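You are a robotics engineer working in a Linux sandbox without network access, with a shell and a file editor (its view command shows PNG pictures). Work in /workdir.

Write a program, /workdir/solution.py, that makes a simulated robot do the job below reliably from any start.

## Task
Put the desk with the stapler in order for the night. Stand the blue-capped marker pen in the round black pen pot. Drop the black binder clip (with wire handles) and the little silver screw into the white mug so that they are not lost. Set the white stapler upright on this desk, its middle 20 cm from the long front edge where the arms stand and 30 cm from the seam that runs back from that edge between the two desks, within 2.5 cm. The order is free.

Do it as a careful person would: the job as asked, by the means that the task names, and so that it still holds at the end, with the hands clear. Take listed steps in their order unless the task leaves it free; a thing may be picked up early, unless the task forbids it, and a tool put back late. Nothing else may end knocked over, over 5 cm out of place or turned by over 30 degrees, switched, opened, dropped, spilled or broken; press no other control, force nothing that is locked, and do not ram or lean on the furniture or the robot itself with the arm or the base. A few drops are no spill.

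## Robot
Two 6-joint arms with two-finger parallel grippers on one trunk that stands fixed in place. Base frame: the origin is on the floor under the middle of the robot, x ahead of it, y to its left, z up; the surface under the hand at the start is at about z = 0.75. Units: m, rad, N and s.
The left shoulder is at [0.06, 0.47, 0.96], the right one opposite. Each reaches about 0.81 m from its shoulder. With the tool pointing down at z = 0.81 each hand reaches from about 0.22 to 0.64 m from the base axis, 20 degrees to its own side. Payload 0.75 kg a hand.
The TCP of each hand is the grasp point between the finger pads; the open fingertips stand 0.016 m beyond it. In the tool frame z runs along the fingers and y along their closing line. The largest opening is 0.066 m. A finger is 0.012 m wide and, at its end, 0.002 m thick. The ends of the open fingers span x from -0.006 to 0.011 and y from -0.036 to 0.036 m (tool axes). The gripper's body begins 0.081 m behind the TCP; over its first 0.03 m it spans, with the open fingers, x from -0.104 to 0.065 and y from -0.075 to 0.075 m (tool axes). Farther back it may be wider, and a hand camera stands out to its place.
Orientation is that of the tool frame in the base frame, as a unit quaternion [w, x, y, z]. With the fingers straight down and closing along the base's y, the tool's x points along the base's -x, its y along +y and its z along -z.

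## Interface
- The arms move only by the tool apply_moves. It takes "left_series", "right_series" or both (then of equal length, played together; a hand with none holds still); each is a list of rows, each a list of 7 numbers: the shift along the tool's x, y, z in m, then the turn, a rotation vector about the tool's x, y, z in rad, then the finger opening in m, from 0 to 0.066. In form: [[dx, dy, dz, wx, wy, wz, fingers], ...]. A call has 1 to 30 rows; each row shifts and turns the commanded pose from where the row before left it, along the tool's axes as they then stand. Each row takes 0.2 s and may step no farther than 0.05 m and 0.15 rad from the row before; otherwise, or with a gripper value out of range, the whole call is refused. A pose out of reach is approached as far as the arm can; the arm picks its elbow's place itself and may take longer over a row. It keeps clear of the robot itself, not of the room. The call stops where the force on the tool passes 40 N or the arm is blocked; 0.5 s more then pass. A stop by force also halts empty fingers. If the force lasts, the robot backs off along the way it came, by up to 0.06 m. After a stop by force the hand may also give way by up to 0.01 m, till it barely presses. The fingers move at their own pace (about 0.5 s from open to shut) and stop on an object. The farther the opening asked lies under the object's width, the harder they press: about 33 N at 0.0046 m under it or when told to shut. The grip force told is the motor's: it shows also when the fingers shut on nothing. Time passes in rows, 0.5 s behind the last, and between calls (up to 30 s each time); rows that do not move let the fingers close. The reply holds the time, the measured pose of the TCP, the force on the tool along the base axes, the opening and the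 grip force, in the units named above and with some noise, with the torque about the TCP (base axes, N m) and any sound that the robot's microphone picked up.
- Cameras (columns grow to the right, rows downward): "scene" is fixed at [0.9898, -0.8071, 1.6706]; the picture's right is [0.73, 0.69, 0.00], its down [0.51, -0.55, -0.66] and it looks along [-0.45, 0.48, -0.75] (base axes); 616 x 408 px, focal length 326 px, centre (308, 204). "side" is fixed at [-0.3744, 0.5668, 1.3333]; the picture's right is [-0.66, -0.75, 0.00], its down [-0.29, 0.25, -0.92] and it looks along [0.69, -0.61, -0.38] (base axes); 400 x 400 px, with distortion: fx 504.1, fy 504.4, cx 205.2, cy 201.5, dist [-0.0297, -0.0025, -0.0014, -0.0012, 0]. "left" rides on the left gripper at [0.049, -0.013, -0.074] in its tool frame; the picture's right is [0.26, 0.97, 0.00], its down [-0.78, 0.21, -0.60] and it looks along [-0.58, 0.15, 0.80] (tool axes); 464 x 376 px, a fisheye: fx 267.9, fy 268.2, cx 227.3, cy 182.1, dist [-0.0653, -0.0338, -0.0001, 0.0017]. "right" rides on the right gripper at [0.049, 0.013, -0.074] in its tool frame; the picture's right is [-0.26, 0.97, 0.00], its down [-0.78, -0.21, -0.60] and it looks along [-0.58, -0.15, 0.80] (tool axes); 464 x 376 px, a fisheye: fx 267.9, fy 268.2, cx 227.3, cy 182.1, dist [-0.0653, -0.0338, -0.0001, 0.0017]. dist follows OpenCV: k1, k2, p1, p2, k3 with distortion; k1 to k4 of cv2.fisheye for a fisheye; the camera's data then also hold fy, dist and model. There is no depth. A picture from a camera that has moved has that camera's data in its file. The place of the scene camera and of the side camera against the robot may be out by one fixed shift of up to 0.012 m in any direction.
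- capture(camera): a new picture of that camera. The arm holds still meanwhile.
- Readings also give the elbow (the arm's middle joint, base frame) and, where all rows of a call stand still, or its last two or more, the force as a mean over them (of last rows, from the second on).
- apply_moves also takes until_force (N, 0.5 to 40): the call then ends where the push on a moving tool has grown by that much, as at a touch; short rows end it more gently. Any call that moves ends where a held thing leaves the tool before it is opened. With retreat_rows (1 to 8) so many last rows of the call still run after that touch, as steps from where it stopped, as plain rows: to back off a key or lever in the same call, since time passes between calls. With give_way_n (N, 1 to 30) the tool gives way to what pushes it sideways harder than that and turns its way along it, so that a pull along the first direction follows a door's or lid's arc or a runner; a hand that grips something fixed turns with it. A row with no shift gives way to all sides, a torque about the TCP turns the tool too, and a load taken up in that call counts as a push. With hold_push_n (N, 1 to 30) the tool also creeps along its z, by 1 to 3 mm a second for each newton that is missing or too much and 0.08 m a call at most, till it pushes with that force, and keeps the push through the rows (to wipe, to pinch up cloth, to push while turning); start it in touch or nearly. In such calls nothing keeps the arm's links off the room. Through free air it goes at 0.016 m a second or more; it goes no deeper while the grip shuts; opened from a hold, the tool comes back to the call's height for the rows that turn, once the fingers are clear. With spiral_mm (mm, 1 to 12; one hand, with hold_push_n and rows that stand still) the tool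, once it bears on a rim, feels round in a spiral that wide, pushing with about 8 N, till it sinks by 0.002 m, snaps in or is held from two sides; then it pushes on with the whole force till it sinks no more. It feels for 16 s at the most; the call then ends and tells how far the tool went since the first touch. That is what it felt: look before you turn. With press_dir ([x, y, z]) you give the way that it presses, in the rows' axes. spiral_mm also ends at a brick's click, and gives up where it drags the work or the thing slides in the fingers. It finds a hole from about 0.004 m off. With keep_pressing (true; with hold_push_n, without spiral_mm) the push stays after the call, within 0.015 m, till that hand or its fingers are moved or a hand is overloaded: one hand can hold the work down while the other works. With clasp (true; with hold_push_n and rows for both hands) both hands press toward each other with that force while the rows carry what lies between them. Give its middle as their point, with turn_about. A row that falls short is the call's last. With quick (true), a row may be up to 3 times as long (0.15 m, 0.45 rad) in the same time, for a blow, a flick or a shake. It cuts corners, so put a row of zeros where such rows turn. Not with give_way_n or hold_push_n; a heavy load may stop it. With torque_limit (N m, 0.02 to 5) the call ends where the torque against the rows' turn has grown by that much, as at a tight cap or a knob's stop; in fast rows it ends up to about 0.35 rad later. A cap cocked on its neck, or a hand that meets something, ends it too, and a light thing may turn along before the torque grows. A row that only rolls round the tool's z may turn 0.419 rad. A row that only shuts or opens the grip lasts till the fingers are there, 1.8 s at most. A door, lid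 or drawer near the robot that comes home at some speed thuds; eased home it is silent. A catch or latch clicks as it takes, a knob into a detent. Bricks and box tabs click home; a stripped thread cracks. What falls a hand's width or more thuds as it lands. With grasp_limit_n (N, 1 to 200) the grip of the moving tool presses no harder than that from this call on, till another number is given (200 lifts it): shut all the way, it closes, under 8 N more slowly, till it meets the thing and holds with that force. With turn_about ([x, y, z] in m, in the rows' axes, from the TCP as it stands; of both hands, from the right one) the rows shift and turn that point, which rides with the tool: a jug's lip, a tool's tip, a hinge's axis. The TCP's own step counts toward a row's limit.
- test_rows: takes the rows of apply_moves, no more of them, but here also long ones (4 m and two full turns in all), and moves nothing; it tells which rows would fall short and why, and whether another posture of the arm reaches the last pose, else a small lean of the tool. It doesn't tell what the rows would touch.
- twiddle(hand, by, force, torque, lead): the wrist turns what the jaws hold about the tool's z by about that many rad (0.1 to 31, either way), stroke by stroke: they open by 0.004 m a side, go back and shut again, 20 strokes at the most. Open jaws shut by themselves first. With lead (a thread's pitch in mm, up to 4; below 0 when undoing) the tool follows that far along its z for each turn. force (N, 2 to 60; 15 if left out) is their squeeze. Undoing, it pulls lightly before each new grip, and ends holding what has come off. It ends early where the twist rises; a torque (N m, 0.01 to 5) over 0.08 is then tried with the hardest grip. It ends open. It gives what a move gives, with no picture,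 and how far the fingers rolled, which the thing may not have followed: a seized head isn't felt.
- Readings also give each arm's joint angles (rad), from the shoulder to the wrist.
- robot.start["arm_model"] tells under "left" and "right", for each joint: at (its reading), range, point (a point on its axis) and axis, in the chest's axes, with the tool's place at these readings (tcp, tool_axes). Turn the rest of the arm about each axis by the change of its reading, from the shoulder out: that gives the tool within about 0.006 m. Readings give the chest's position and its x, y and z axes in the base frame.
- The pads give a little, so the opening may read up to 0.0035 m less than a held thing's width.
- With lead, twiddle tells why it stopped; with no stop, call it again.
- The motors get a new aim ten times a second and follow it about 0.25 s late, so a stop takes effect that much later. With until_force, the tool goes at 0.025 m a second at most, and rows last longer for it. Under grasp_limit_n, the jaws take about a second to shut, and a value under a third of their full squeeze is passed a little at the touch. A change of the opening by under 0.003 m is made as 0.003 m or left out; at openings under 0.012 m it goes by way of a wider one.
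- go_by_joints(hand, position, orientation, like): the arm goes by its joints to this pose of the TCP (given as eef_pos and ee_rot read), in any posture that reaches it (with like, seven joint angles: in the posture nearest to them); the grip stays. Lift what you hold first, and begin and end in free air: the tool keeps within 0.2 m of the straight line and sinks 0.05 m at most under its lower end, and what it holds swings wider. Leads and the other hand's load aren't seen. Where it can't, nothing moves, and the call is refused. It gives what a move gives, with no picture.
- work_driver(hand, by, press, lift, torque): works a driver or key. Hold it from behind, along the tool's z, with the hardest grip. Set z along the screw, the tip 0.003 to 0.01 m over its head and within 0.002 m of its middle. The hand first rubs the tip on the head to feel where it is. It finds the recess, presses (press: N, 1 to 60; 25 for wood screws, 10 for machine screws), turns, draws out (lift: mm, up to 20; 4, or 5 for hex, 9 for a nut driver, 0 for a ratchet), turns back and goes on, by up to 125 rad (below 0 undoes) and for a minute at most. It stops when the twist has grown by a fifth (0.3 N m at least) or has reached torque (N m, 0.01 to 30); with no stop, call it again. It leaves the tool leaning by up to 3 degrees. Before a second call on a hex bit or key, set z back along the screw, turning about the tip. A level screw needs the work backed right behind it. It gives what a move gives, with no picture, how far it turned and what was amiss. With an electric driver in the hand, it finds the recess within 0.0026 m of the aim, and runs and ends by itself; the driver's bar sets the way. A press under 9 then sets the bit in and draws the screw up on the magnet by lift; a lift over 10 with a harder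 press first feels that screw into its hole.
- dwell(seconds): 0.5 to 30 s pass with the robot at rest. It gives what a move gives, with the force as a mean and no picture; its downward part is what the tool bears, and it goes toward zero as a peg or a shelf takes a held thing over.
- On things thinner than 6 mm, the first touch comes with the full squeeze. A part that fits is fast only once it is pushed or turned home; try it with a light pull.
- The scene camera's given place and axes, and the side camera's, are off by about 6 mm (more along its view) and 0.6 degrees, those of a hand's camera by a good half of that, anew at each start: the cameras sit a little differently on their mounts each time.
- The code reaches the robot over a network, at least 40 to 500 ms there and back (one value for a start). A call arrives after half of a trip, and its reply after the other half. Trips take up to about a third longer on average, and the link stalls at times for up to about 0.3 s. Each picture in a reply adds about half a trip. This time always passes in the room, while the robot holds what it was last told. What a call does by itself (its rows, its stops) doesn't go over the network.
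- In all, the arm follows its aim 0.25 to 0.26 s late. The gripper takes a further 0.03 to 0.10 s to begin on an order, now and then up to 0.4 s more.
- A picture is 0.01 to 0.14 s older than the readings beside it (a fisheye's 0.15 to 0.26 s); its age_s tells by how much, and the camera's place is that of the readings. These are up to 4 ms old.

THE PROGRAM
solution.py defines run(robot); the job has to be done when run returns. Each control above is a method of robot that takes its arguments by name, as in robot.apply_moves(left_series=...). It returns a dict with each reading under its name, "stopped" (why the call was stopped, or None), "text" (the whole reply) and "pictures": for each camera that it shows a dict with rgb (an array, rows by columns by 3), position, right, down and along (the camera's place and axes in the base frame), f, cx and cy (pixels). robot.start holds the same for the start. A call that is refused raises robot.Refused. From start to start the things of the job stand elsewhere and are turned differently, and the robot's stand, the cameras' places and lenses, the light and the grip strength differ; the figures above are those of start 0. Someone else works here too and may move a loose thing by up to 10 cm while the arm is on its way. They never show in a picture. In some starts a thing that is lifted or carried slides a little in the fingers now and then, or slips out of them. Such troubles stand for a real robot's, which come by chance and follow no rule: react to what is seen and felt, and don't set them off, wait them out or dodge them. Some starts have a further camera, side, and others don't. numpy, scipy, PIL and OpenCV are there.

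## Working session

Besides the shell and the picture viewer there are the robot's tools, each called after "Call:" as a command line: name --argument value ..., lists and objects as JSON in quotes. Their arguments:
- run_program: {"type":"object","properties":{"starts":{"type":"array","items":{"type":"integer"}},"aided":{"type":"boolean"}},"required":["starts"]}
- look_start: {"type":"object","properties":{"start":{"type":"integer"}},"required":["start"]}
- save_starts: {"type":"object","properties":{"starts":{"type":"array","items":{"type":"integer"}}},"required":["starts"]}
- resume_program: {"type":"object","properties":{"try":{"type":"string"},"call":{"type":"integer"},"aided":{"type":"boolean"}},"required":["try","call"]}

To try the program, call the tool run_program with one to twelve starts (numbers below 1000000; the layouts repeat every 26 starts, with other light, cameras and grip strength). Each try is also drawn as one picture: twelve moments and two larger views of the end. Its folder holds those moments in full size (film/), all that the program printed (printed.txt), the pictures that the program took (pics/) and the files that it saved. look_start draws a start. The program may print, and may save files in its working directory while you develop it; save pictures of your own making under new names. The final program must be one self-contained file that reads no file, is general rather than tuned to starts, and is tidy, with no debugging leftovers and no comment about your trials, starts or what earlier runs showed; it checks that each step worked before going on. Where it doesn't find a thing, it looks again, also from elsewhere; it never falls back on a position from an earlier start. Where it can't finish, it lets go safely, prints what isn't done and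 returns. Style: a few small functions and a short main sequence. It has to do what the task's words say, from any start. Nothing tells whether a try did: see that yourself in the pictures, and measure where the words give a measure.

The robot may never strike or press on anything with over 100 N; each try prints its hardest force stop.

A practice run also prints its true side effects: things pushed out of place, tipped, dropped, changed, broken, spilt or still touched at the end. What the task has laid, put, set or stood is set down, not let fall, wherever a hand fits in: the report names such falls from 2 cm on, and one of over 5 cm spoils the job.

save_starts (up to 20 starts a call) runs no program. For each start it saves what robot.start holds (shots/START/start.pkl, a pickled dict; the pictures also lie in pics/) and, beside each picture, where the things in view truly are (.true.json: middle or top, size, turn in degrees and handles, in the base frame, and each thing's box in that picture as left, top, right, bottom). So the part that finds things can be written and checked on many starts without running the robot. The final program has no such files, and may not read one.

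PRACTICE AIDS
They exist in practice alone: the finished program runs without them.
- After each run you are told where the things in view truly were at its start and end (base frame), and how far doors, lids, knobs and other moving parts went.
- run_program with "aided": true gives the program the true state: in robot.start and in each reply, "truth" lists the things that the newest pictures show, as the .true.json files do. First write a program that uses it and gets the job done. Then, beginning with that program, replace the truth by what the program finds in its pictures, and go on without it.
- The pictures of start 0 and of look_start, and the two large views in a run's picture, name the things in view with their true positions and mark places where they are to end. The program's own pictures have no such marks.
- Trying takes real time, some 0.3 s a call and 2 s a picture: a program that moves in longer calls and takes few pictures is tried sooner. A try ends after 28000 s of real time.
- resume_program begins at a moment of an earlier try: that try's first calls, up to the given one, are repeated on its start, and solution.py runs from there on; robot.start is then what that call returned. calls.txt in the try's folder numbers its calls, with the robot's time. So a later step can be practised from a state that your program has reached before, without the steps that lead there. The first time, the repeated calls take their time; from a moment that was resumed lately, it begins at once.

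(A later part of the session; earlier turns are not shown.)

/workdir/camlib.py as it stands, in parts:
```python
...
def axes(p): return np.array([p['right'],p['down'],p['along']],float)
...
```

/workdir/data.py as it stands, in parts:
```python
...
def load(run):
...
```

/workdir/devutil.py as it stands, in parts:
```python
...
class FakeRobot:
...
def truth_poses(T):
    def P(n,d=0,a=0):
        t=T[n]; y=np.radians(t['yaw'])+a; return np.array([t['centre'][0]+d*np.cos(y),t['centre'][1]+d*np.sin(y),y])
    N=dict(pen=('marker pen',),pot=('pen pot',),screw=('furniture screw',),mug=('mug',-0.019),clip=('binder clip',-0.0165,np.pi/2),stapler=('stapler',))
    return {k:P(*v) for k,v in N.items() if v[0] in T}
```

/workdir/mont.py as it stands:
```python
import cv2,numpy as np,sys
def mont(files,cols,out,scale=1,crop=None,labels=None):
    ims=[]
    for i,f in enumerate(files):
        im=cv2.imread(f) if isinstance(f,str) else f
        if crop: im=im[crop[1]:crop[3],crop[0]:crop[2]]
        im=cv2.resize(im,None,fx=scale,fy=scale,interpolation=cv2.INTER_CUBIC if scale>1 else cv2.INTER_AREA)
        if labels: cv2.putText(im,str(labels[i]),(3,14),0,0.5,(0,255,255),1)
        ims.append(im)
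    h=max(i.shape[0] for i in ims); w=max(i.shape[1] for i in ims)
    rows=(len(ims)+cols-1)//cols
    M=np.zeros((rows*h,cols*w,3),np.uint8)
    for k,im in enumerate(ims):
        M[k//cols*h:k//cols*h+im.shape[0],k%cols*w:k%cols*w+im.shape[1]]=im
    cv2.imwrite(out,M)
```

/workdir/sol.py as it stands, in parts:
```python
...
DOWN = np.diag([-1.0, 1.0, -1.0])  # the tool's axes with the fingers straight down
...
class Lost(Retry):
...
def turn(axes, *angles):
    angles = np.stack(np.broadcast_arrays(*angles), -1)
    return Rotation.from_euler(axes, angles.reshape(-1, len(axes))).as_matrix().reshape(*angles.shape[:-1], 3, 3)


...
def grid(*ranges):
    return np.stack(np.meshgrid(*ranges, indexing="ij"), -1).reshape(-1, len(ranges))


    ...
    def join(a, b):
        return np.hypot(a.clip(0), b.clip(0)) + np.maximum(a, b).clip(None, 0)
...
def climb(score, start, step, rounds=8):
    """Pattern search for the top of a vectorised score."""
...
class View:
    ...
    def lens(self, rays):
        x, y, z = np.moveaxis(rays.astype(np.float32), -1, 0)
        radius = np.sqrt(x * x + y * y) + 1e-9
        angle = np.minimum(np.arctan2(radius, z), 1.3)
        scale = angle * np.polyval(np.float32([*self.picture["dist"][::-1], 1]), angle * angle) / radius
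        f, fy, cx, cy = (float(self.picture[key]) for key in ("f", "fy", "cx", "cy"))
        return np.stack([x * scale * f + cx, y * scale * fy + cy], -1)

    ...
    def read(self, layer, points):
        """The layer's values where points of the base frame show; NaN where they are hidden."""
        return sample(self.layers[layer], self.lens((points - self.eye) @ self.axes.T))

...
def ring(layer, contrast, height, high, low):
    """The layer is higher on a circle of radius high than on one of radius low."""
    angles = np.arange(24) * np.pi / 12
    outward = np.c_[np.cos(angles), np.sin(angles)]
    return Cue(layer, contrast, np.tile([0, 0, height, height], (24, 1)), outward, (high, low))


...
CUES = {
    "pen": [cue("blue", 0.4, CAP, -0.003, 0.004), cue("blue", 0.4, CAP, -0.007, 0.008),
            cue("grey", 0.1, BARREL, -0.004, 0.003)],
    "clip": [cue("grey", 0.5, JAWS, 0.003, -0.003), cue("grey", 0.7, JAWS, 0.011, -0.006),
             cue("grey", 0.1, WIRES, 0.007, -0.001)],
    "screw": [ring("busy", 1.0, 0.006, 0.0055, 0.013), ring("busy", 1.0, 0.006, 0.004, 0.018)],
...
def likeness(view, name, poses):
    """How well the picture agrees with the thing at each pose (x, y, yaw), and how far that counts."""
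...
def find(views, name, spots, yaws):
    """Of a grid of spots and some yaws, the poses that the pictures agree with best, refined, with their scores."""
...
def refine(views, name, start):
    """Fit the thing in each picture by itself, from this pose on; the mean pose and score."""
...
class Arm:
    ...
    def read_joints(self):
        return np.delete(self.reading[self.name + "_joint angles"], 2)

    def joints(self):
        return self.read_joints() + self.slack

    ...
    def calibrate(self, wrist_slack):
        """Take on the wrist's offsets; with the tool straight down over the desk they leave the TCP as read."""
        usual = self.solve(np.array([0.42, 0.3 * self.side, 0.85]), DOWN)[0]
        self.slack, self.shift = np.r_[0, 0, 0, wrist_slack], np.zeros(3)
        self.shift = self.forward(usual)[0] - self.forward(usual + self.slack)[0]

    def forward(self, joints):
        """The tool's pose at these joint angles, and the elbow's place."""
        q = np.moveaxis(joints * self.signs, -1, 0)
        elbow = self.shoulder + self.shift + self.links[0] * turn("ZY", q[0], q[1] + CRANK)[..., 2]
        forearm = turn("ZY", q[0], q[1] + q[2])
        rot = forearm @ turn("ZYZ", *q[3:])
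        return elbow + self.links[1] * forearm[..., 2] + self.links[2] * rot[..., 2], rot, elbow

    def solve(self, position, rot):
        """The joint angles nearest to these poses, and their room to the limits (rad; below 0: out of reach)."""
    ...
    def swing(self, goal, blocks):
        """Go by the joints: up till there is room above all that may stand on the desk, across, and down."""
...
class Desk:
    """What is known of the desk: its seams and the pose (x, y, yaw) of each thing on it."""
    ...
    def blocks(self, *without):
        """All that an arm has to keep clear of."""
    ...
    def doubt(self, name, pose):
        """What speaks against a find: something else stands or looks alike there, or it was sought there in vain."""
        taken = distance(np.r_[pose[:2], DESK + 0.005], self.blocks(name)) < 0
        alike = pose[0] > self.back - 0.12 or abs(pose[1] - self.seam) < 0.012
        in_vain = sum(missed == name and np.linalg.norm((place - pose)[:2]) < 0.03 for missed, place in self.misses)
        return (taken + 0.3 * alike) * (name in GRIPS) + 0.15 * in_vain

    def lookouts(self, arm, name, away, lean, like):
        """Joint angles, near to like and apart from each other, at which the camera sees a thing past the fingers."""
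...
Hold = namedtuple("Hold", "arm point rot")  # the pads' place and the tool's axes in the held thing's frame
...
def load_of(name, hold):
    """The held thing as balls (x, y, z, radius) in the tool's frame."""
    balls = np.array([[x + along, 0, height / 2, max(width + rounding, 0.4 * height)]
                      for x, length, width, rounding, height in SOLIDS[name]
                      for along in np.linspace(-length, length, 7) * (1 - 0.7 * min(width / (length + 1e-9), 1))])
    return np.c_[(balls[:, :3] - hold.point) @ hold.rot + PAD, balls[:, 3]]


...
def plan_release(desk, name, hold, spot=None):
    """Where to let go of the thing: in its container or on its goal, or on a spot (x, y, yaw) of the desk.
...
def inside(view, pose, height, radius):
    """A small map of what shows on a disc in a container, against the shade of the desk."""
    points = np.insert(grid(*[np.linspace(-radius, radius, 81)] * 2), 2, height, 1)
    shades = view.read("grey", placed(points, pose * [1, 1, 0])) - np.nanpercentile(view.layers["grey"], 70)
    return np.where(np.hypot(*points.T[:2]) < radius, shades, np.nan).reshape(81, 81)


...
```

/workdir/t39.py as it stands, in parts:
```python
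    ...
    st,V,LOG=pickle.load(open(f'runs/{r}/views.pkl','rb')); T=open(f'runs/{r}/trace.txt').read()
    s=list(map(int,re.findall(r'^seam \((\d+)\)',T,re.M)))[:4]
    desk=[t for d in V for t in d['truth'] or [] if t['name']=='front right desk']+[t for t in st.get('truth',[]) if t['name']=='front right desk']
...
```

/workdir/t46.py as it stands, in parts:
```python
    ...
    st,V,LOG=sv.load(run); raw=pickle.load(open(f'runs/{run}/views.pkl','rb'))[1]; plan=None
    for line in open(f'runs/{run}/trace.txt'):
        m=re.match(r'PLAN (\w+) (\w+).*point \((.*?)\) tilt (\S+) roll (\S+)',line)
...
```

View /workdir/v/a.png

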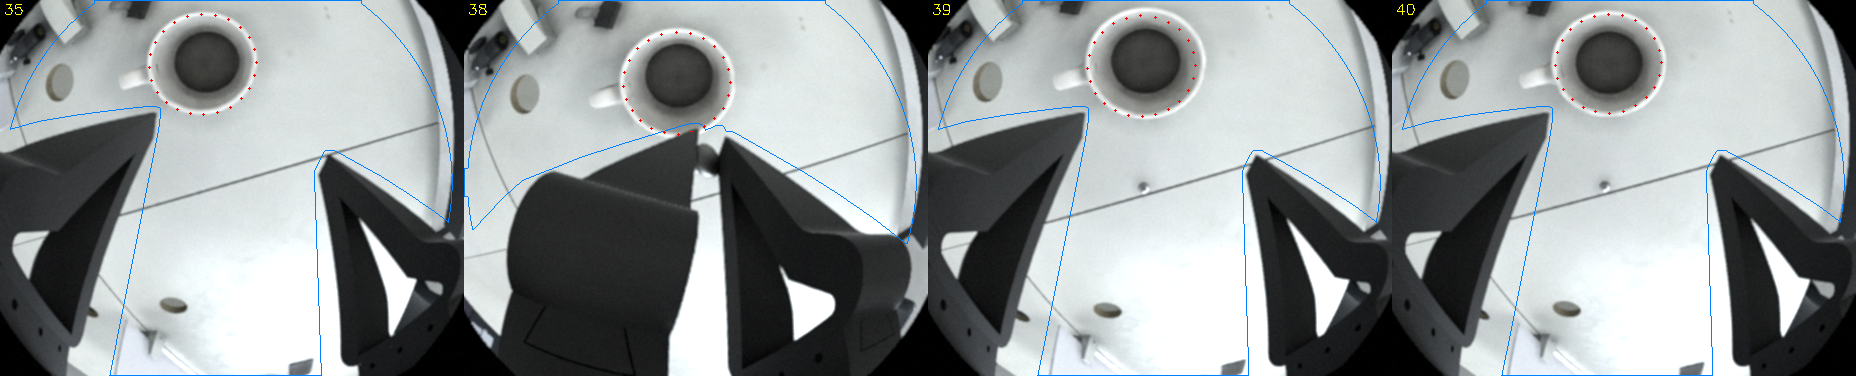

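```bash
cd /workdir && grep -n "  new \(24\|4\|0\|45\)$" runs/0[12]*/trace.txt; grep -c "held thing left" runs/0[12]*/trace.txt | grep -v ":0"; grep -h "RETRY in \(swing\|reach\|grip\).*held thing left" -B12 runs/0[12]*/trace.txt | grep "held thing left\|PICKED\|PLAN" | grep -v RETRY | cut -c1-100; cat devutil.py
```

```text
runs/010_start9/trace.txt:356:  new 24
runs/013_start4/trace.txt:827:  new 4
runs/017_start56/trace.txt:167:  new 0
runs/017_start62/trace.txt:372:  new 45
runs/018_start64/trace.txt:304:  new 0
runs/022_start15/trace.txt:540:  new 0
runs/010_start0/trace.txt:6
runs/013_start0/trace.txt:7
runs/013_start2/trace.txt:4
runs/017_start56/trace.txt:3
runs/022_start14/trace.txt:3
runs/022_start15/trace.txt:4
PICKED pen w 15.6
    #71 t115 go_by r n1 d(0,0,0) p (310,-24,931) F (2,5,7) w 0.0 stopped (right hand): the held thin
PICKED pen w 16.6
    #186 t308 go_by r n1 d(0,0,0) p (389,-230,952) F (-6,-6,-1) w 0.0 stopped (right hand): the held
    #122 t204 apply r n4 d(-10,5,-34) p (315,16,791) F (1,2,-0) w 0.0 stopped in row 4 (right hand):
    #502 t726 go_by l n1 d(0,0,0) p (343,355,996) F (-9,0,-5) w 0.0 stopped (left hand): the held th
    #69 t102 apply r n4 d(-2,-5,-39) p (331,-13,792) F (2,4,0) w 0.0 stopped in row 4 (right hand): 
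PICKED pen w 18.7
    #78 t112 go_by l n1 d(0,0,0) p (319,86,882) F (2,-3,2) w 0.0 stopped (left hand): the held thing
PICKED screw w 9.9
    #230 t299 go_by l n1 d(0,0,0) p (532,279,915) F (-1,0,-8) w 0.0 stopped (left hand): the held th
    #136 t216 apply r n4 d(-13,-7,-28) p (406,31,798) F (4,4,1) w 0.0 stopped in row 4 (right hand):
import pickle, numpy as np
np.set_printoptions(suppress=True,linewidth=200,precision=3)
class FakeRobot:
    class Refused(Exception): pass
    def __init__(s,start): s.start=start
def truth_poses(T):
    def P(n,d=0,a=0):
        t=T[n]; y=np.radians(t['yaw'])+a; return np.array([t['centre'][0]+d*np.cos(y),t['centre'][1]+d*np.sin(y),y])
    N=dict(pen=('marker pen',),pot=('pen pot',),screw=('furniture screw',),mug=('mug',-0.019),clip=('binder clip',-0.0165,np.pi/2),stapler=('stapler',))
    return {k:P(*v) for k,v in N.items() if v[0] in T}
```

```bash
cd /workdir && cat > t57.py <<'E'
# before/after maps of containers from all runs -> maps.pkl
import glob,pickle,sv,sol,numpy as np
from devutil import *
out=[]
for f in sorted(glob.glob('runs/01[5-9]*/views.pkl')+glob.glob('runs/02*/views.pkl')):
    run=f.split('/')[1]
    try: st,V,LOG=sv.load(run)
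    except Exception as e: print(run,e); continue
    for l in LOG:
        if l['name'] in('mug','pot') and len(l['views'])==1 and l['score']>0.3:
            v=V[l['views'][0]]
            if len(v.load): continue
            T=truth_poses({t['name']:t for t in v.truth or []})
            inn=tuple(n for n in sol.GRIPS if n in T and np.linalg.norm(T[n][:2]-l['pose'][:2])<0.045)
            out.append((run,v.id,l['name'],inn,sol.inside(v,l['pose'],*{"mug": (0.01, 0.04), "pot": (0.09, 0.036)}[l['name']])))
    del V
pickle.dump(out,open('v/maps.pkl','wb')); print(len(out))
E
time python t57.py
```

```text
216
real	0m27.578s
user	0m25.299s
sys	0m2.047s
```

```bash
cd /workdir && cat > t58.py <<'E'
import pickle,sol,numpy as np
from sol import *
from devutil import *
st,V,LOG=pickle.load(open('runs/022_start15/views.pkl','rb'))
C={n:(name,k,r) for n,name,k,r in pickle.load(open('runs/022_start15/calls.pkl','rb'))}
d=Desk(FakeRobot(st)); d.back,d.seam=0.772,0.506
for l in LOG:
    if l['views'][0]<=48: d.at[l['name']]=l['pose']
a=d.arms[1]; a.mount=V[60]['mount']; a.calibrate(V[60]['slack'][3:]); del V
hold=Hold(a,np.array([-0.046,0,0.009]),turn("ZY",0,np.radians(-24))@DOWN); print(np.degrees(np.arcsin(hold.rot[2,0])))
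a.reading=C[265][2]; a.aim=a.read_joints(); a.load=load_of('pen',hold); del d.at['pen']
r=plan_release(d,'pen',hold); like=a.solve(r.stops[1],r.rot)[0]
q=next(d.lookouts(a,'pot',0.28,0,like)); print('from',a.joints(),'like',like,'lookout',q)
def jump(aim):
    p=a.forward(np.linspace(a.read_joints(),aim,6))[0]
    print('jump',aim,p[:,2],p[-1]); a.reading={**a.reading,'right_joint angles':np.insert(aim,2,0)}; a.aim=aim
a.jump=jump; a.swing(q,d.blocks()); print(C[266][1],C[266][2]['text'])
E
python t58.py
```

```text
-24.000000000000004
from [ 0.864  0.909  1.073  0.394  0.93  -1.087] like [ 0.931  0.693  1.17  -1.194  1.351 -1.345] lookout [ 0.831  0.582  1.156 -0.375  1.235 -1.954]
jump [ 0.864  0.697  0.731  0.312  1.368 -0.9  ] [0.794 0.838 0.883 0.927 0.971 1.015] [0.409 0.028 1.015]
jump [ 0.828  0.514  1.08  -0.372  1.3   -1.992] [1.015 1.006 1.001 0.999 1.    1.004] [ 0.486 -0.112  1.004]
jump [ 0.834  0.578  1.159 -0.383  1.212 -1.948] [1.004 0.993 0.981 0.97  0.958 0.946] [ 0.485 -0.108  0.946]
{'hand': 'right', 'position': [0.4065690260422215, 0.025497345486152595, 1.015539161047059], 'orientation': [-0.1725481837245936, 0.7474206095756051, -0.6233554547797988, -0.15171530467044178], 'like': [0.861, 0.6975013308729776, 0.0, 0.7300640988544095, 0.31143270161775494, 1.3689959726445378, -0.8996507517666197]} clock: 423.9
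left_eef_pos: [0.2665, 0.4826, 1.1335]
left_ee_rot: [0.025, -0.002, 0.999, 0.03]
left_force: [9.0, -1.2, 6.8]
left_moment: [0.06, -0.21, -0.05]
left_grip_width: 0.0661
left_gripper_force: 0.1
left_joint angles: [-0.003, -0.503, 0.0, 1.799, -0.061, 1.792, -0.017]
left_elbow: [-0.0319, 0.47, 1.2521]
right_eef_pos: [0.4066, 0.0257, 0.9791]
right_ee_rot: [-0.142, 0.748, -0.631, -0.151]
right_force: [-1.7, -1.7, -9.0]
right_moment: [0.28, -0.1, -0.03]
right_grip_width: 0.0156
right_gripper_force: 32.4
right_joint angles: [0.862, 0.749, 0.0, 0.747, 0.309, 1.365, -0.901]
right_elbow: [0.2209, -0.2823, 1.139]
chest position: [-0.0001, 0.0, 0.96]
chest axes: [[1.0, 0.0, 0.0], [0.0, 1.0, 0.0], [0.0, 0.0, 1.0]]
```

```bash
cd /workdir && cat > t59.py <<'E'
import pickle,itertools,numpy as np,sol
from sol import *
M=pickle.load(open('v/maps.pkl','rb'))
def new2(before,after,size=7,r=6,t=0.19):
    high = maximum_filter(np.nan_to_num(before, nan=np.inf), size)
    low = minimum_filter(np.nan_to_num(before, nan=-np.inf), size)
    after = after - np.nanmedian(after - before)
    return min(np.sum((a > high + t) | (a < low - t)) for a in (np.roll(after,s,(0,1)) for s in grid(*[range(-r,r+1,2)]*2)))
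pairs={}
for (k,g) in itertools.groupby(sorted(M,key=lambda m:(m[0],m[2],m[1])),key=lambda m:(m[0],m[2])):
    g=list(g); seen=set(); S=[]
    for m in g: seen|=set(m[3]); S.append(frozenset(seen))
    for i,j in itertools.combinations(range(len(g)),2):
        d=S[j]-S[i]
        if len(d)==0 and (j-i<3): pairs.setdefault((k[1],'same'),[]).append((g[i],g[j]))
        elif len(d)==1 and j==i+1: pairs.setdefault((k[1],*d),[]).append((g[i],g[j]))
for f,kw in ((sol.something_new,{}),(new2,{}),(new2,dict(size=5,r=8)),(new2,dict(size=5,r=8,t=0.16))):
  print(kw)
  for k,p in pairs.items():
    v=sorted((int(f(a[4],b[4],**kw)),a[0][1:],a[1],b[1]) for a,b in p)
    print('  ',k,len(v),v[-4:] if k[1]=='same' else v[:4])
E
python t59.py
```

```text
{}
   ('mug', 'screw') 32 [(45, '17_start62', 20, 25), (55, '19_start90', 20, 25), (58, '17_start57', 20, 25), (73, '16_start36', 20, 25)]
   ('mug', 'same') 46 [(5, '19_start84', 21, 23), (20, '22_start14', 35, 39), (40, '22_start14', 39, 40), (85, '19_start61', 25, 26)]
   ('mug', 'clip') 33 [(549, '19_start61', 26, 31), (816, '16_start11', 26, 31), (831, '17_start53', 41, 46), (901, '19_start80', 26, 31)]
   ('pot', 'pen') 32 [(438, '16_start38', 14, 19), (501, '17_start62', 14, 19), (510, '16_start36', 14, 19), (520, '20_start104', 14, 19)]
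   ('pot', 'same') 19 [(0, '22_start15', 77, 110), (0, '22_start15', 77, 137), (0, '22_start15', 110, 137), (268, '22_start14', 14, 17)]
{}
   ('mug', 'screw') 32 [(17, '17_start57', 20, 25), (42, '17_start62', 20, 25), (55, '19_start90', 20, 25), (57, '16_start38', 20, 25)]
   ('mug', 'same') 46 [(0, '22_start15', 96, 97), (2, '20_start136', 25, 26), (3, '17_start57', 26, 29), (3, '19_start84', 21, 23)]
   ('mug', 'clip') 33 [(433, '19_start61', 26, 31), (595, '16_start11', 26, 31), (687, '19_start80', 26, 31), (762, '18_start63', 29, 46)]
   ('pot', 'pen') 32 [(434, '16_start38', 14, 19), (442, '17_start62', 14, 19), (506, '16_start36', 14, 19), (508, '17_start54', 14, 19)]
   ('pot', 'same') 19 [(0, '22_start15', 77, 110), (0, '22_start15', 77, 137), (0, '22_start15', 110, 137), (27, '22_start14', 14, 17)]
{'size': 5, 'r': 8}
   ('mug', 'screw') 32 [(50, '17_start62', 20, 25), (59, '17_start57', 20, 25), (62, '19_start90', 20, 25), (79, '16_start36', 20, 25)]
   ('mug', 'same') 46 [(3, '16_start28', 25, 26), (3, '17_start57', 26, 29), (8, '19_start84', 21, 23), (12, '22_start14', 35, 39)]
   ('mug', 'clip') 33 [(585, '19_start61', 26, 31), (757, '16_start11', 26, 31), (830, '19_start80', 26, 31), (895, '19_start105', 43, 60)]
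   ('pot', 'pen') 32 [(501, '17_start62', 14, 19), (510, '16_start36', 14, 19), (512, '16_start38', 14, 19), (521, '15_start0', 14, 19)]
   ('pot', 'same') 19 [(0, '22_start15', 77, 110), (0, '22_start15', 77, 137), (0, '22_start15', 110, 137), (9, '22_start14', 14, 17)]
{'size': 5, 'r': 8, 't': 0.16}
   ('mug', 'screw') 32 [(78, '17_start57', 20, 25), (82, '17_start62', 20, 25), (91, '19_start90', 20, 25), (113, '18_start63', 20, 25)]
   ('mug', 'same') 46 [(6, '16_start28', 25, 26), (12, '19_start84', 21, 22), (26, '19_start84', 21, 23), (37, '22_start14', 35, 39)]
   ('mug', 'clip') 33 [(719, '19_start61', 26, 31), (868, '16_start11', 26, 31), (947, '19_start80', 26, 31), (956, '19_start105', 43, 60)]
   ('pot', 'pen') 32 [(518, '17_start62', 14, 19), (520, '16_start36', 14, 19), (525, '16_start38', 14, 19), (535, '15_start0', 14, 19)]
   ('pot', 'same') 19 [(0, '22_start15', 77, 110), (0, '22_start15', 77, 137), (0, '22_start15', 110, 137), (9, '22_start14', 14, 17)]
```

```bash
cd /workdir && cat > t60.py <<'E'
# close looks: positives (score, shift) and simulated negatives
import glob,pickle,sv,sol,numpy as np,collections
from devutil import *
g=np.random.default_rng(0); P=collections.defaultdict(list); N=collections.defaultdict(list)
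for f in sorted(glob.glob('runs/01[6-9]*/views.pkl')+glob.glob('runs/02*/views.pkl')):
    run=f.split('/')[1]; st,V,LOG=sv.load(run)
    for l in LOG:
        if len(l['views'])!=1 or l['truth'] is None: continue
        n=l['name']; c=(l['spots'][0]+l['spots'][1])/2; d=np.linalg.norm(l['pose'][:2]-c)
        ok=np.linalg.norm(l['pose'][:2]-l['truth'][:2])<0.018
        (P if ok else N)[n].append((l['score'],d,run,l['views'][0]))
        if ok:
            v=V[l['views'][0]]
            for k in range(2):
                a=g.uniform(0,6.28); k0=l['pose'][:2]+g.uniform(0.04,0.08)*np.array([np.cos(a),np.sin(a)])
                step=0.003 if n in sol.ROUND else 0.006
                spots=np.stack(np.meshgrid(*map(np.arange,k0-0.027,k0+0.028,(step,step)),indexing='ij'),-1)
                p,s=max(sol.find([v],n,spots,l['yaws']),key=lambda x:x[1])
                if np.linalg.norm(p[:2]-l['pose'][:2])>0.008: N[n].append((s,np.linalg.norm(p[:2]-k0),run,l['views'][0]))
    del V
pickle.dump((dict(P),dict(N)),open('v/close.pkl','wb'))
E
time python t60.py; cat > t61.py <<'E'
import pickle,numpy as np
P,N=pickle.load(open('v/close.pkl','rb'))
for n in P:
    p,q=np.array([x[:2] for x in P[n]]),np.array([x[:2] for x in N[n]])
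    print(n,len(p),len(q),'low pos',[(round(a,2),round(b*1e3)) for a,b in p[np.argsort(p[:,0])[:5]].tolist()],'neg pct',np.percentile(q[:,0],[50,90,97]).round(2))
    for a,b in ((0.25,0),(0.1,8),(0.12,10),(0.15,5),(0.15,8)): print('    ',a,b,'missed',(p[:,0]<=a+b*p[:,1]).sum(),'false',(q[:,0]>a+b*q[:,1]).sum(),'false&near',((q[:,0]>a+b*q[:,1])&(q[:,1]<0.02)).sum())
E
python t61.py
```

```text
pot 104 188 low pos [(0.32, 9), (0.33, 9), (0.34, 16), (0.39, 1), (0.41, 4)] neg pct [0.02 0.1  0.13]
     0.25 0 missed 0 false 0 false&near 0
     0.1 8 missed 0 false 0 false&near 0
     0.12 10 missed 0 false 0 false&near 0
     0.15 5 missed 0 false 0 false&near 0
     0.15 8 missed 0 false 0 false&near 0
pen 76 153 low pos [(0.21, 7), (0.23, 1), (0.23, 3), (0.33, 4), (0.33, 0)] neg pct [0.1  0.24 0.29]
     0.25 0 missed 3 false 11 false&near 4
     0.1 8 missed 0 false 6 false&near 5
     0.12 10 missed 0 false 4 false&near 3
     0.15 5 missed 0 false 8 false&near 5
     0.15 8 missed 0 false 4 false&near 3
mug 192 375 low pos [(0.81, 4), (0.82, 2), (0.83, 2), (0.85, 5), (0.85, 3)] neg pct [0.07 0.48 0.54]
     0.25 0 missed 0 false 88 false&near 0
     0.1 8 missed 0 false 60 false&near 2
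     0.12 10 missed 0 false 31 false&near 0
     0.15 5 missed 0 false 72 false&near 1
     0.15 8 missed 0 false 43 false&near 0
screw 62 120 low pos [(0.44, 1), (0.45, 1), (0.47, 7), (0.48, 1), (0.49, 3)] neg pct [0.   0.15 0.35]
     0.25 0 missed 0 false 6 false&near 2
     0.1 8 missed 0 false 6 false&near 3
     0.12 10 missed 0 false 4 false&near 3
     0.15 5 missed 0 false 6 false&near 3
     0.15 8 missed 0 false 3 false&near 2
clip 67 107 low pos [(0.69, 3), (0.69, 3), (0.81, 1), (0.82, 2), (0.83, 3)] neg pct [0.03 0.2  0.48]
     0.25 0 missed 0 false 7 false&near 0
     0.1 8 missed 0 false 6 false&near 1
     0.12 10 missed 0 false 1 false&near 0
     0.15 5 missed 0 false 8 false&near 1
     0.15 8 missed 0 false 2 false&near 0
real	0m36.027s
user	0m35.116s
sys	0m1.055s
```

```bash
cd /workdir && cat > t62.py <<'E'
# what a later survey says of things that are already put away
import glob,pickle,sv,sol,numpy as np,re,sys
from devutil import *
for f in sorted(glob.glob('runs/01[6-9]*/views.pkl')+glob.glob('runs/02*/views.pkl')):
    run=f.split('/')[1]; st,V,LOG=sv.load(run)
    sets=sorted({tuple(l['views']) for l in LOG if len(l['views'])==12})
    if len(sets)<2: continue
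    seams=[int(x) for x in re.findall(r'^seam \((\d+)\)',open(f'runs/{run}/trace.txt').read(),re.M)]
    for ids in sets[1:][-2:]:
        d=sol.Desk(FakeRobot(st)); d.seam,d.back=seams[2]/1e3,seams[3]/1e3; views=[V[i] for i in ids]
        T=truth_poses({t['name']:t for v in V[:ids[-1]+1] for t in v.truth or []})
        d.at={n:T[n] for n in ('mug','pot','stapler')}; out=[]
        for n in ('pen','clip','screw'):
            away=np.linalg.norm(T[n][:2]-T[sol.GRIPS[n].home][:2])<0.045
            if not away: d.at[n]=T[n]
            if not away and n!='screw': continue
            low, high = (0.15, -0.45), (d.back - 0.09, d.seam + 0.15); step = 0.003 if n in sol.ROUND else 0.006
            spots = np.stack(np.meshgrid(*map(np.arange, low, high, (step, step)), indexing="ij"), -1)
            F=[(s-d.doubt(n,p),s,p) for p,s in sol.find(views,n,spots,np.zeros(1) if n in sol.ROUND else np.arange(24)*np.pi/12)]
            s,raw,p=max(F,key=lambda x:x[0])
            out.append('%s %s %.2f (%.2f) %s'%(n,'away' if away else 'DESK',s,raw,(p[:2]*1e3).round())+('' if away else ' true '+str([(round(float(a),2),round(float(b),2)) for a,b,q in F if np.linalg.norm(q[:2]-T[n][:2])<0.02][:1])))
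        print(run,ids[0],' | '.join(out),flush=True)
    del V
E
time python t62.py
```

```text
016_start27 18 screw DESK 0.68 (0.68) [400. 203.] true [(0.68, 0.68)]
016_start28 36 pen away 0.19 (0.19) [493.  14.] | clip away 0.11 (0.41) [721. 158.] | screw away 0.75 (0.75) [ 288. -240.]
017_start52 18 screw DESK 0.65 (0.65) [314. 105.] true [(0.65, 0.65)]
017_start53 18 screw DESK 0.73 (0.73) [401. 203.] true [(0.73, 0.73)]
017_start56 18 screw DESK 0.68 (0.68) [248. 397.] true [(0.68, 0.68)]
017_start57 30 pen away 0.13 (0.13) [ 613. -153.] | screw away 0.42 (0.42) [ 240. -240.]
018_start63 30 pen away 0.13 (0.13) [642.   8.] | screw away 0.36 (0.36) [446.  98.]
019_start105 17 screw DESK 0.77 (0.77) [401. 204.] true [(0.77, 0.77)]
019_start105 44 pen away 0.18 (0.18) [ 535. -118.] | screw away 0.33 (0.33) [430. 227.]
019_start84 24 pen away 0.14 (0.14) [ 513. -265.] | screw DESK 0.63 (0.63) [192. 376.] true [(0.63, 0.63)]
020_start104 30 pen away 0.19 (0.19) [ 436. -274.] | screw away 0.32 (0.32) [423.  -3.]
020_start104 51 pen away 0.20 (0.20) [ 437. -275.] | clip away 0.37 (0.37) [361. 263.] | screw away 0.09 (0.39) [ 609. -362.]
022_start14 50 pen away 0.28 (0.28) [668. -15.] | clip away 0.20 (0.50) [ 719. -340.] | screw DESK 0.58 (0.58) [ 282. -286.] true [(0.42, 0.42)]
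022_start14 66 pen away 0.26 (0.26) [697.   0.] | clip away 0.34 (0.34) [648.  69.] | screw DESK 0.57 (0.57) [ 282. -287.] true [(0.42, 0.42)]
022_start15 150 clip away 0.18 (0.48) [ 678. -245.] | screw away 0.38 (0.38) [ 510. -118.]
022_start15 162 clip away 0.20 (0.50) [ 678. -246.] | screw away 0.49 (0.49) [426.   9.]
real	7m52.943s
user	8m5.691s
sys	0m13.494s
```

```bash
cd /workdir && cat > t63.py <<'E'
import sv,sol,numpy as np,cv2,sys
from mont import mont
ims=[];lab=[]
for run,i0,pts in (('016_start28',36,[(0.288,-0.24)]),('022_start14',50,[(0.282,-0.286),(0.570,0.383)]),('022_start15',162,[(0.426,0.009)]),('019_start84',24,[(0.192,0.376)])):
    st,V,LOG=sv.load(run)
    for p in pts:
        row=[]
        for v in V[i0:i0+12]:
            s0=np.r_[p,0]
            if sol.likeness(v,'screw',s0[None])[1][0]>0.1:
                q,s=sol.climb(lambda P:sol.likeness(v,'screw',P)[0],s0,[0.003,0.003,0]); w=sol.likeness(v,'screw',q[None])[1][0]
                u=v.lens((np.r_[q[:2],0.756]-v.eye)@v.axes.T)
                row.append((w,s,cv2.resize(cv2.getRectSubPix(v.picture['rgb'][...,::-1].copy(),(50,50),tuple(map(float,u))),(200,200),interpolation=cv2.INTER_NEAREST)))
        row=sorted(row,key=lambda r:-r[0])[:6]; row+=[(0,0,np.zeros((200,200,3),np.uint8))]*(6-len(row))
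        ims+=[r[2] for r in row]; lab+=['w%.2f s%.2f'%r[:2] for r in row]
    del V
mont(ims,6,'v/a.png',labels=lab)
E
python t63.py
```

```text
(no output)
```

View /workdir/v/a.png

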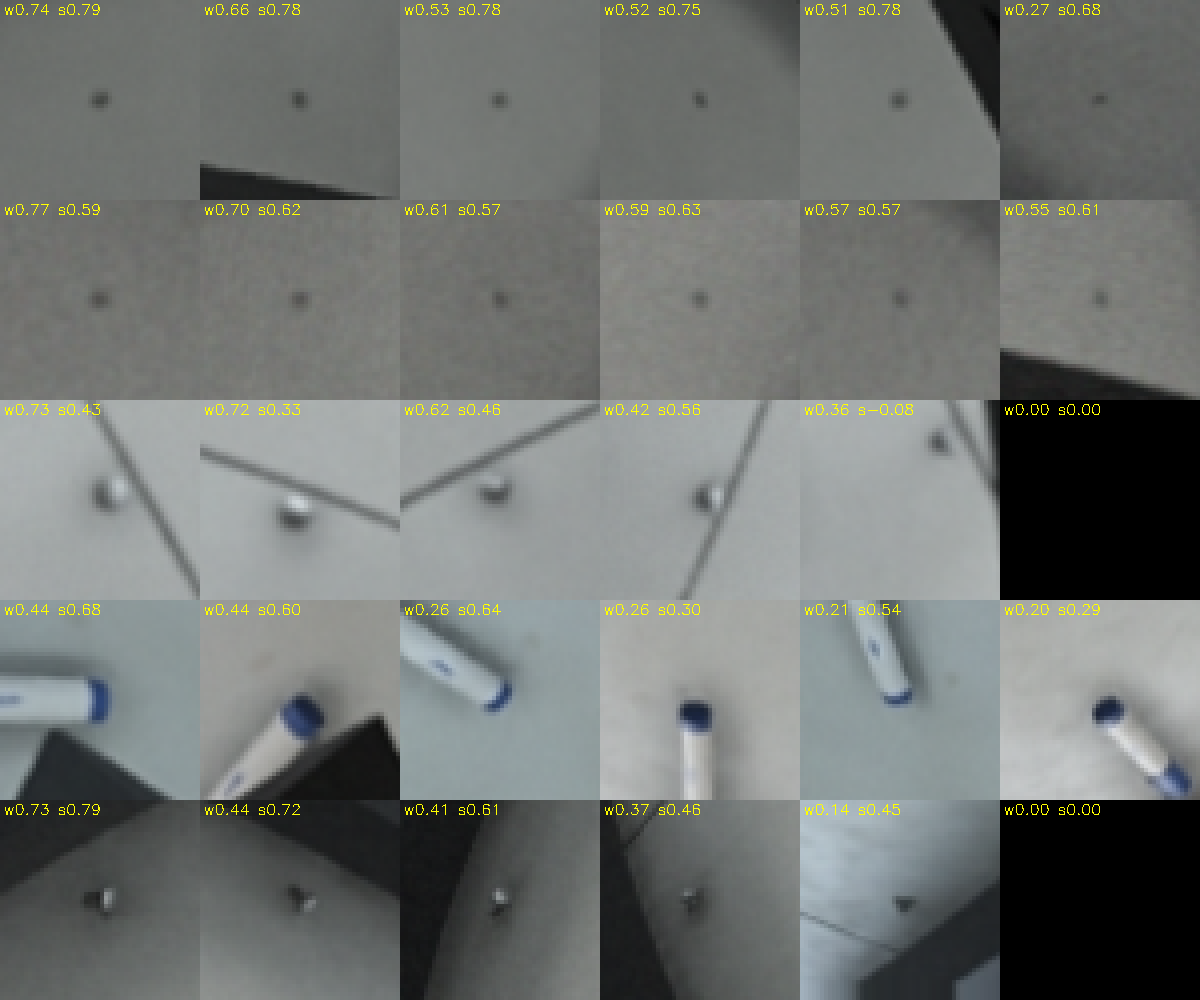

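```bash
cd /workdir && grep -h "find screw 0 12" runs/0[12]*/trace.txt | awk '{print $10"/"$12}' | tr '\n' ' '; cat > t64.py <<'E'
import glob,pickle,sv,sol,numpy as np,re,sys
from devutil import *
from sol import ring
B=lambda c,a,b:ring('busy',c,0.006,a,b)
VAR={'old':sol.CUES['screw'],
 'c1.5':[B(1.5,.0055,.013),B(1.5,.004,.018)],
 '7':[B(1,.0055,.013),B(1,.007,.018)],
 '7c1.3':[B(1.3,.0055,.013),B(1.3,.007,.018)],
 '8':[B(1,.005,.013),B(.8,.008,.018)],
 '3':[B(1,.0055,.013),B(1,.004,.018),B(.7,.008,.016)],
 '9':[B(1.2,.005,.014),B(.6,.009,.018)],
 '7.5':[B(1.3,.005,.013),B(1,.0075,.016)],
}
R=[]; part=int(sys.argv[1])
for f in sorted(glob.glob('runs/01[6-9]*/views.pkl')+glob.glob('runs/02*/views.pkl'))[part::2]:
    run=f.split('/')[1]; st,V,LOG=sv.load(run)
    sets=sorted({tuple(l['views']) for l in LOG if len(l['views'])==12})
    seams=[int(x) for x in re.findall(r'^seam \((\d+)\)',open(f'runs/{run}/trace.txt').read(),re.M)]
    for ids in sets[:1]+(sets[-1:] if run=='022_start14' else []):
        d=sol.Desk(FakeRobot(st)); d.seam,d.back=seams[2]/1e3,seams[3]/1e3; views=[V[i] for i in ids]
        T=truth_poses({t['name']:t for v in V[:ids[-1]+1] for t in v.truth or []}); d.at=dict(T)
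        sol.CUES['screw']=VAR['old']
        spots = np.stack(np.meshgrid(*map(np.arange, (0.15, -0.45), (d.back - 0.09, d.seam + 0.15), (.003, .003)), indexing="ij"), -1)
        F=[p for p,s in sol.find(views,'screw',spots,np.zeros(1)) if s-d.doubt('screw',p)>0]
        for k,c in VAR.items():
            sol.CUES['screw']=c
            for p in F:
                q,s=sol.refine(views,'screw',p); R.append((k,run,ids[0],np.linalg.norm(q[:2]-T['screw'][:2])<0.02,s-d.doubt('screw',q),q))
    for l in LOG:
        if l['name']=='screw' and len(l['views'])==1 and l['score']>0.3:
            for k,c in VAR.items():
                sol.CUES['screw']=c; q,s=sol.refine([V[l['views'][0]]],'screw',l['pose']); R.append((k,run,-1,True,s,q-l['pose']))
    del V
pickle.dump(R,open(f'v/screw{part}.pkl','wb'))
E
time (python t64.py 0 & python t64.py 1; wait); cat > t65.py <<'E'
import pickle,numpy as np
R=pickle.load(open('v/screw0.pkl','rb'))+pickle.load(open('v/screw1.pkl','rb'))
for k in dict.fromkeys(r[0] for r in R):
    P=sorted(r[4] for r in R if r[0]==k and r[3] and r[2]>=0); N=sorted(r[4] for r in R if r[0]==k and not r[3]); C=[r for r in R if r[0]==k and r[2]<0]
    m=sorted(max([r[4] for r in R if r[:3]==(k,*g) and r[3]],default=0)-max([r[4] for r in R if r[:3]==(k,*g) and not r[3]],default=0) for g in {r[1:3] for r in R if r[2]>=0})
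    print(k,'pos',np.round(P[:4],2),'med %.2f'%np.median(P),'neg',np.round(N[-5:],2),'margins',np.round(m[:5],2),'close',np.round(sorted(r[4] for r in C)[:3],2),'shift',np.percentile([np.linalg.norm(r[5][:2])*1e3 for r in C],[50,95,100]).round(1))
E
python t65.py
```

```text
0.71/0.43 0.74/0.43 0.75/0.69 0.74/0.48 0.75/0.71 0.73/0.40 0.75/0.47 0.60/0.40 0.61/0.43 0.76/0.50 0.69/0.43 0.63/0.41 0.58/0.46 0.72/0.46 0.76/0.44 0.60/0.40 0.71/0.41 0.56/0.41 0.73/0.48 0.78/0.71 0.74/0.68 0.75/0.41 0.67/0.45 0.56/0.49 0.72/0.45 0.76/0.62 0.78/0.51 0.67/0.41 0.75/0.41 0.54/0.41 0.64/0.42 0.61/0.50 0.76/0.39 0.58/0.39 0.80/0.49 0.75/0.50 0.67/0.45 0.74/0.43 0.60/0.39 0.73/0.71 0.67/0.40 0.71/0.63 0.70/0.42 0.62/0.42 0.77/0.43 0.66/0.51 0.64/0.46 0.65/0.44 0.78/0.67 0.49/0.41 0.74/0.42 0.66/0.56 0.76/0.43 old pos [0.41 0.47 0.49 0.56] med 0.70 neg [0.63 0.68 0.68 0.71 0.71] margins [-0.16  0.02  0.07  0.08  0.08] close [0.44 0.45 0.47] shift [0.  0.  0.2]
c1.5 pos [0.29 0.34 0.36 0.41] med 0.54 neg [0.47 0.51 0.51 0.54 0.54] margins [-0.12  0.03  0.07  0.08  0.09] close [0.3  0.31 0.32] shift [0.  0.8 1. ]
7 pos [0.3  0.38 0.4  0.43] med 0.65 neg [0.43 0.43 0.45 0.48 0.49] margins [-0.05  0.09  0.14  0.16  0.19] close [0.26 0.35 0.35] shift [0.8 3.9 6. ]
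7c1.3 pos [0.23 0.3  0.31 0.34] med 0.54 neg [0.34 0.34 0.36 0.39 0.39] margins [-0.04  0.08  0.11  0.15  0.15] close [0.2  0.26 0.27] shift [0.9 3.7 5.9]
8 pos [0.33 0.39 0.4  0.43] med 0.66 neg [0.39 0.41 0.42 0.43 0.44] margins [0.   0.07 0.14 0.21 0.21] close [0.29 0.3  0.32] shift [1.1 4.1 5.9]
3 pos [0.36 0.43 0.47 0.49] med 0.69 neg [0.47 0.5  0.51 0.53 0.54] margins [-0.06  0.11  0.15  0.16  0.19] close [0.32 0.37 0.39] shift [0.5 3.5 4.2]
9 pos [0.3  0.35 0.36 0.38] med 0.63 neg [0.34 0.34 0.34 0.37 0.4 ] margins [-0.    0.01  0.15  0.21  0.24] close [0.29 0.29 0.3 ] shift [0.9 4.6 5.1]
7.5 pos [0.27 0.3  0.35 0.36] med 0.55 neg [0.35 0.37 0.38 0.4  0.41] margins [-0.02  0.08  0.09  0.14  0.15] close [0.25 0.27 0.3 ] shift [0.8 3.6 5.3]
real	3m19.142s
user	5m58.481s
sys	0m20.859s
```

```bash
cd /workdir && python - <<'E'
import re
s=open('t64.py').read()
i=s.index(" 'c1.5'"); j=s.index("}\nR=")
s=s[:i]+""" '9':[B(1.2,.005,.014),B(.6,.009,.018)],
 'halo':[B(1,.0055,.013),B(1,.004,.018),G(.04,.016,.007)],
 'halo2':[B(1,.0055,.014),G(.04,.015,.007)],
 'halo3':[B(1,.0055,.014),G(.07,.015,.006)],
 'halo8':[B(1,.005,.013),B(.8,.008,.018),G(.04,.015,.007)],
 'only8':[B(.7,.008,.014),B(.7,.008,.018)],
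"""+s[j:]
s=s.replace("VAR={","G=lambda c,a,b:ring('grey',c,0.002,a,b)\nVAR={")
open('t64.py','w').write(s)
E
time (python t64.py 0 & python t64.py 1; wait); python t65.py; python - <<'E'
import pickle,numpy as np
R=pickle.load(open('/workdir/v/screw0.pkl','rb'))+pickle.load(open('/workdir/v/screw1.pkl','rb'))
for k in ('9','halo2'):
  print([(r[1][1:],round(float(r[4]),2),(r[5][:2]*1e3).round().tolist()) for r in sorted((r for r in R if r[0]==k and not r[3]),key=lambda r:-r[4])[:5]])
  print([(r[1][1:],round(float(r[4]),2),(r[5][:2]*1e3).round().tolist()) for r in sorted((r for r in R if r[0]==k and r[3] and r[2]>=0),key=lambda r:r[4])[:5]])
E
```

```text
old pos [0.41 0.47 0.49 0.56] med 0.70 neg [0.63 0.68 0.68 0.71 0.71] margins [-0.16  0.02  0.07  0.08  0.08] close [0.44 0.45 0.47] shift [0.  0.  0.2]
9 pos [0.3  0.35 0.36 0.38] med 0.63 neg [0.34 0.34 0.34 0.37 0.4 ] margins [-0.    0.01  0.15  0.21  0.24] close [0.29 0.29 0.3 ] shift [0.9 4.6 5.1]
halo pos [0.43 0.46 0.52 0.54] med 0.76 neg [0.51 0.51 0.52 0.53 0.55] margins [0.12 0.18 0.23 0.25 0.26] close [0.28 0.41 0.47] shift [1.5 5.4 6.9]
halo2 pos [0.37 0.44 0.52 0.57] med 0.76 neg [0.51 0.53 0.54 0.63 0.65] margins [0.14 0.16 0.16 0.18 0.24] close [0.29 0.47 0.53] shift [2.  5.4 7.2]
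halo3 pos [0.39 0.41 0.46 0.52] med 0.73 neg [0.51 0.51 0.53 0.64 0.68] margins [0.07 0.08 0.12 0.16 0.19] close [0.31 0.32 0.45] shift [1.7 5.8 7. ]
halo8 pos [0.32 0.38 0.39 0.45] med 0.70 neg [0.42 0.43 0.44 0.53 0.55] margins [0.03 0.18 0.2  0.2  0.29] close [0.2  0.22 0.3 ] shift [2.4 4.9 6.8]
only8 pos [0.31 0.33 0.38 0.39] med 0.65 neg [0.41 0.43 0.45 0.45 0.5 ] margins [-0.09 -0.03  0.16  0.17  0.19] close [0.21 0.26 0.29] shift [2.3 4.3 5.6]
[('19_start61', 0.4, [354.0, -68.0]), ('16_start27', 0.37, [308.0, -106.0]), ('19_start84', 0.34, [208.0, -91.0]), ('16_start28', 0.34, [577.0, 95.0]), ('16_start38', 0.34, [443.0, 77.0])]
[('22_start14', 0.3, [570.0, 382.0]), ('19_start84', 0.35, [191.0, 374.0]), ('17_start58', 0.36, [199.0, 378.0]), ('20_start141', 0.38, [230.0, 402.0]), ('20_start136', 0.43, [199.0, 376.0])]
[('19_start105', 0.65, [304.0, -107.0]), ('16_start27', 0.63, [309.0, -106.0]), ('20_start139', 0.54, [484.0, -40.0]), ('19_start61', 0.53, [479.0, -36.0]), ('16_start35', 0.51, [484.0, -39.0])]
[('19_start84', 0.37, [189.0, 382.0]), ('22_start14', 0.44, [571.0, 382.0]), ('17_start58', 0.52, [196.0, 378.0]), ('20_start136', 0.57, [198.0, 376.0]), ('20_start141', 0.57, [228.0, 403.0])]
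real	3m7.732s
user	5m44.571s
sys	0m23.072s
```

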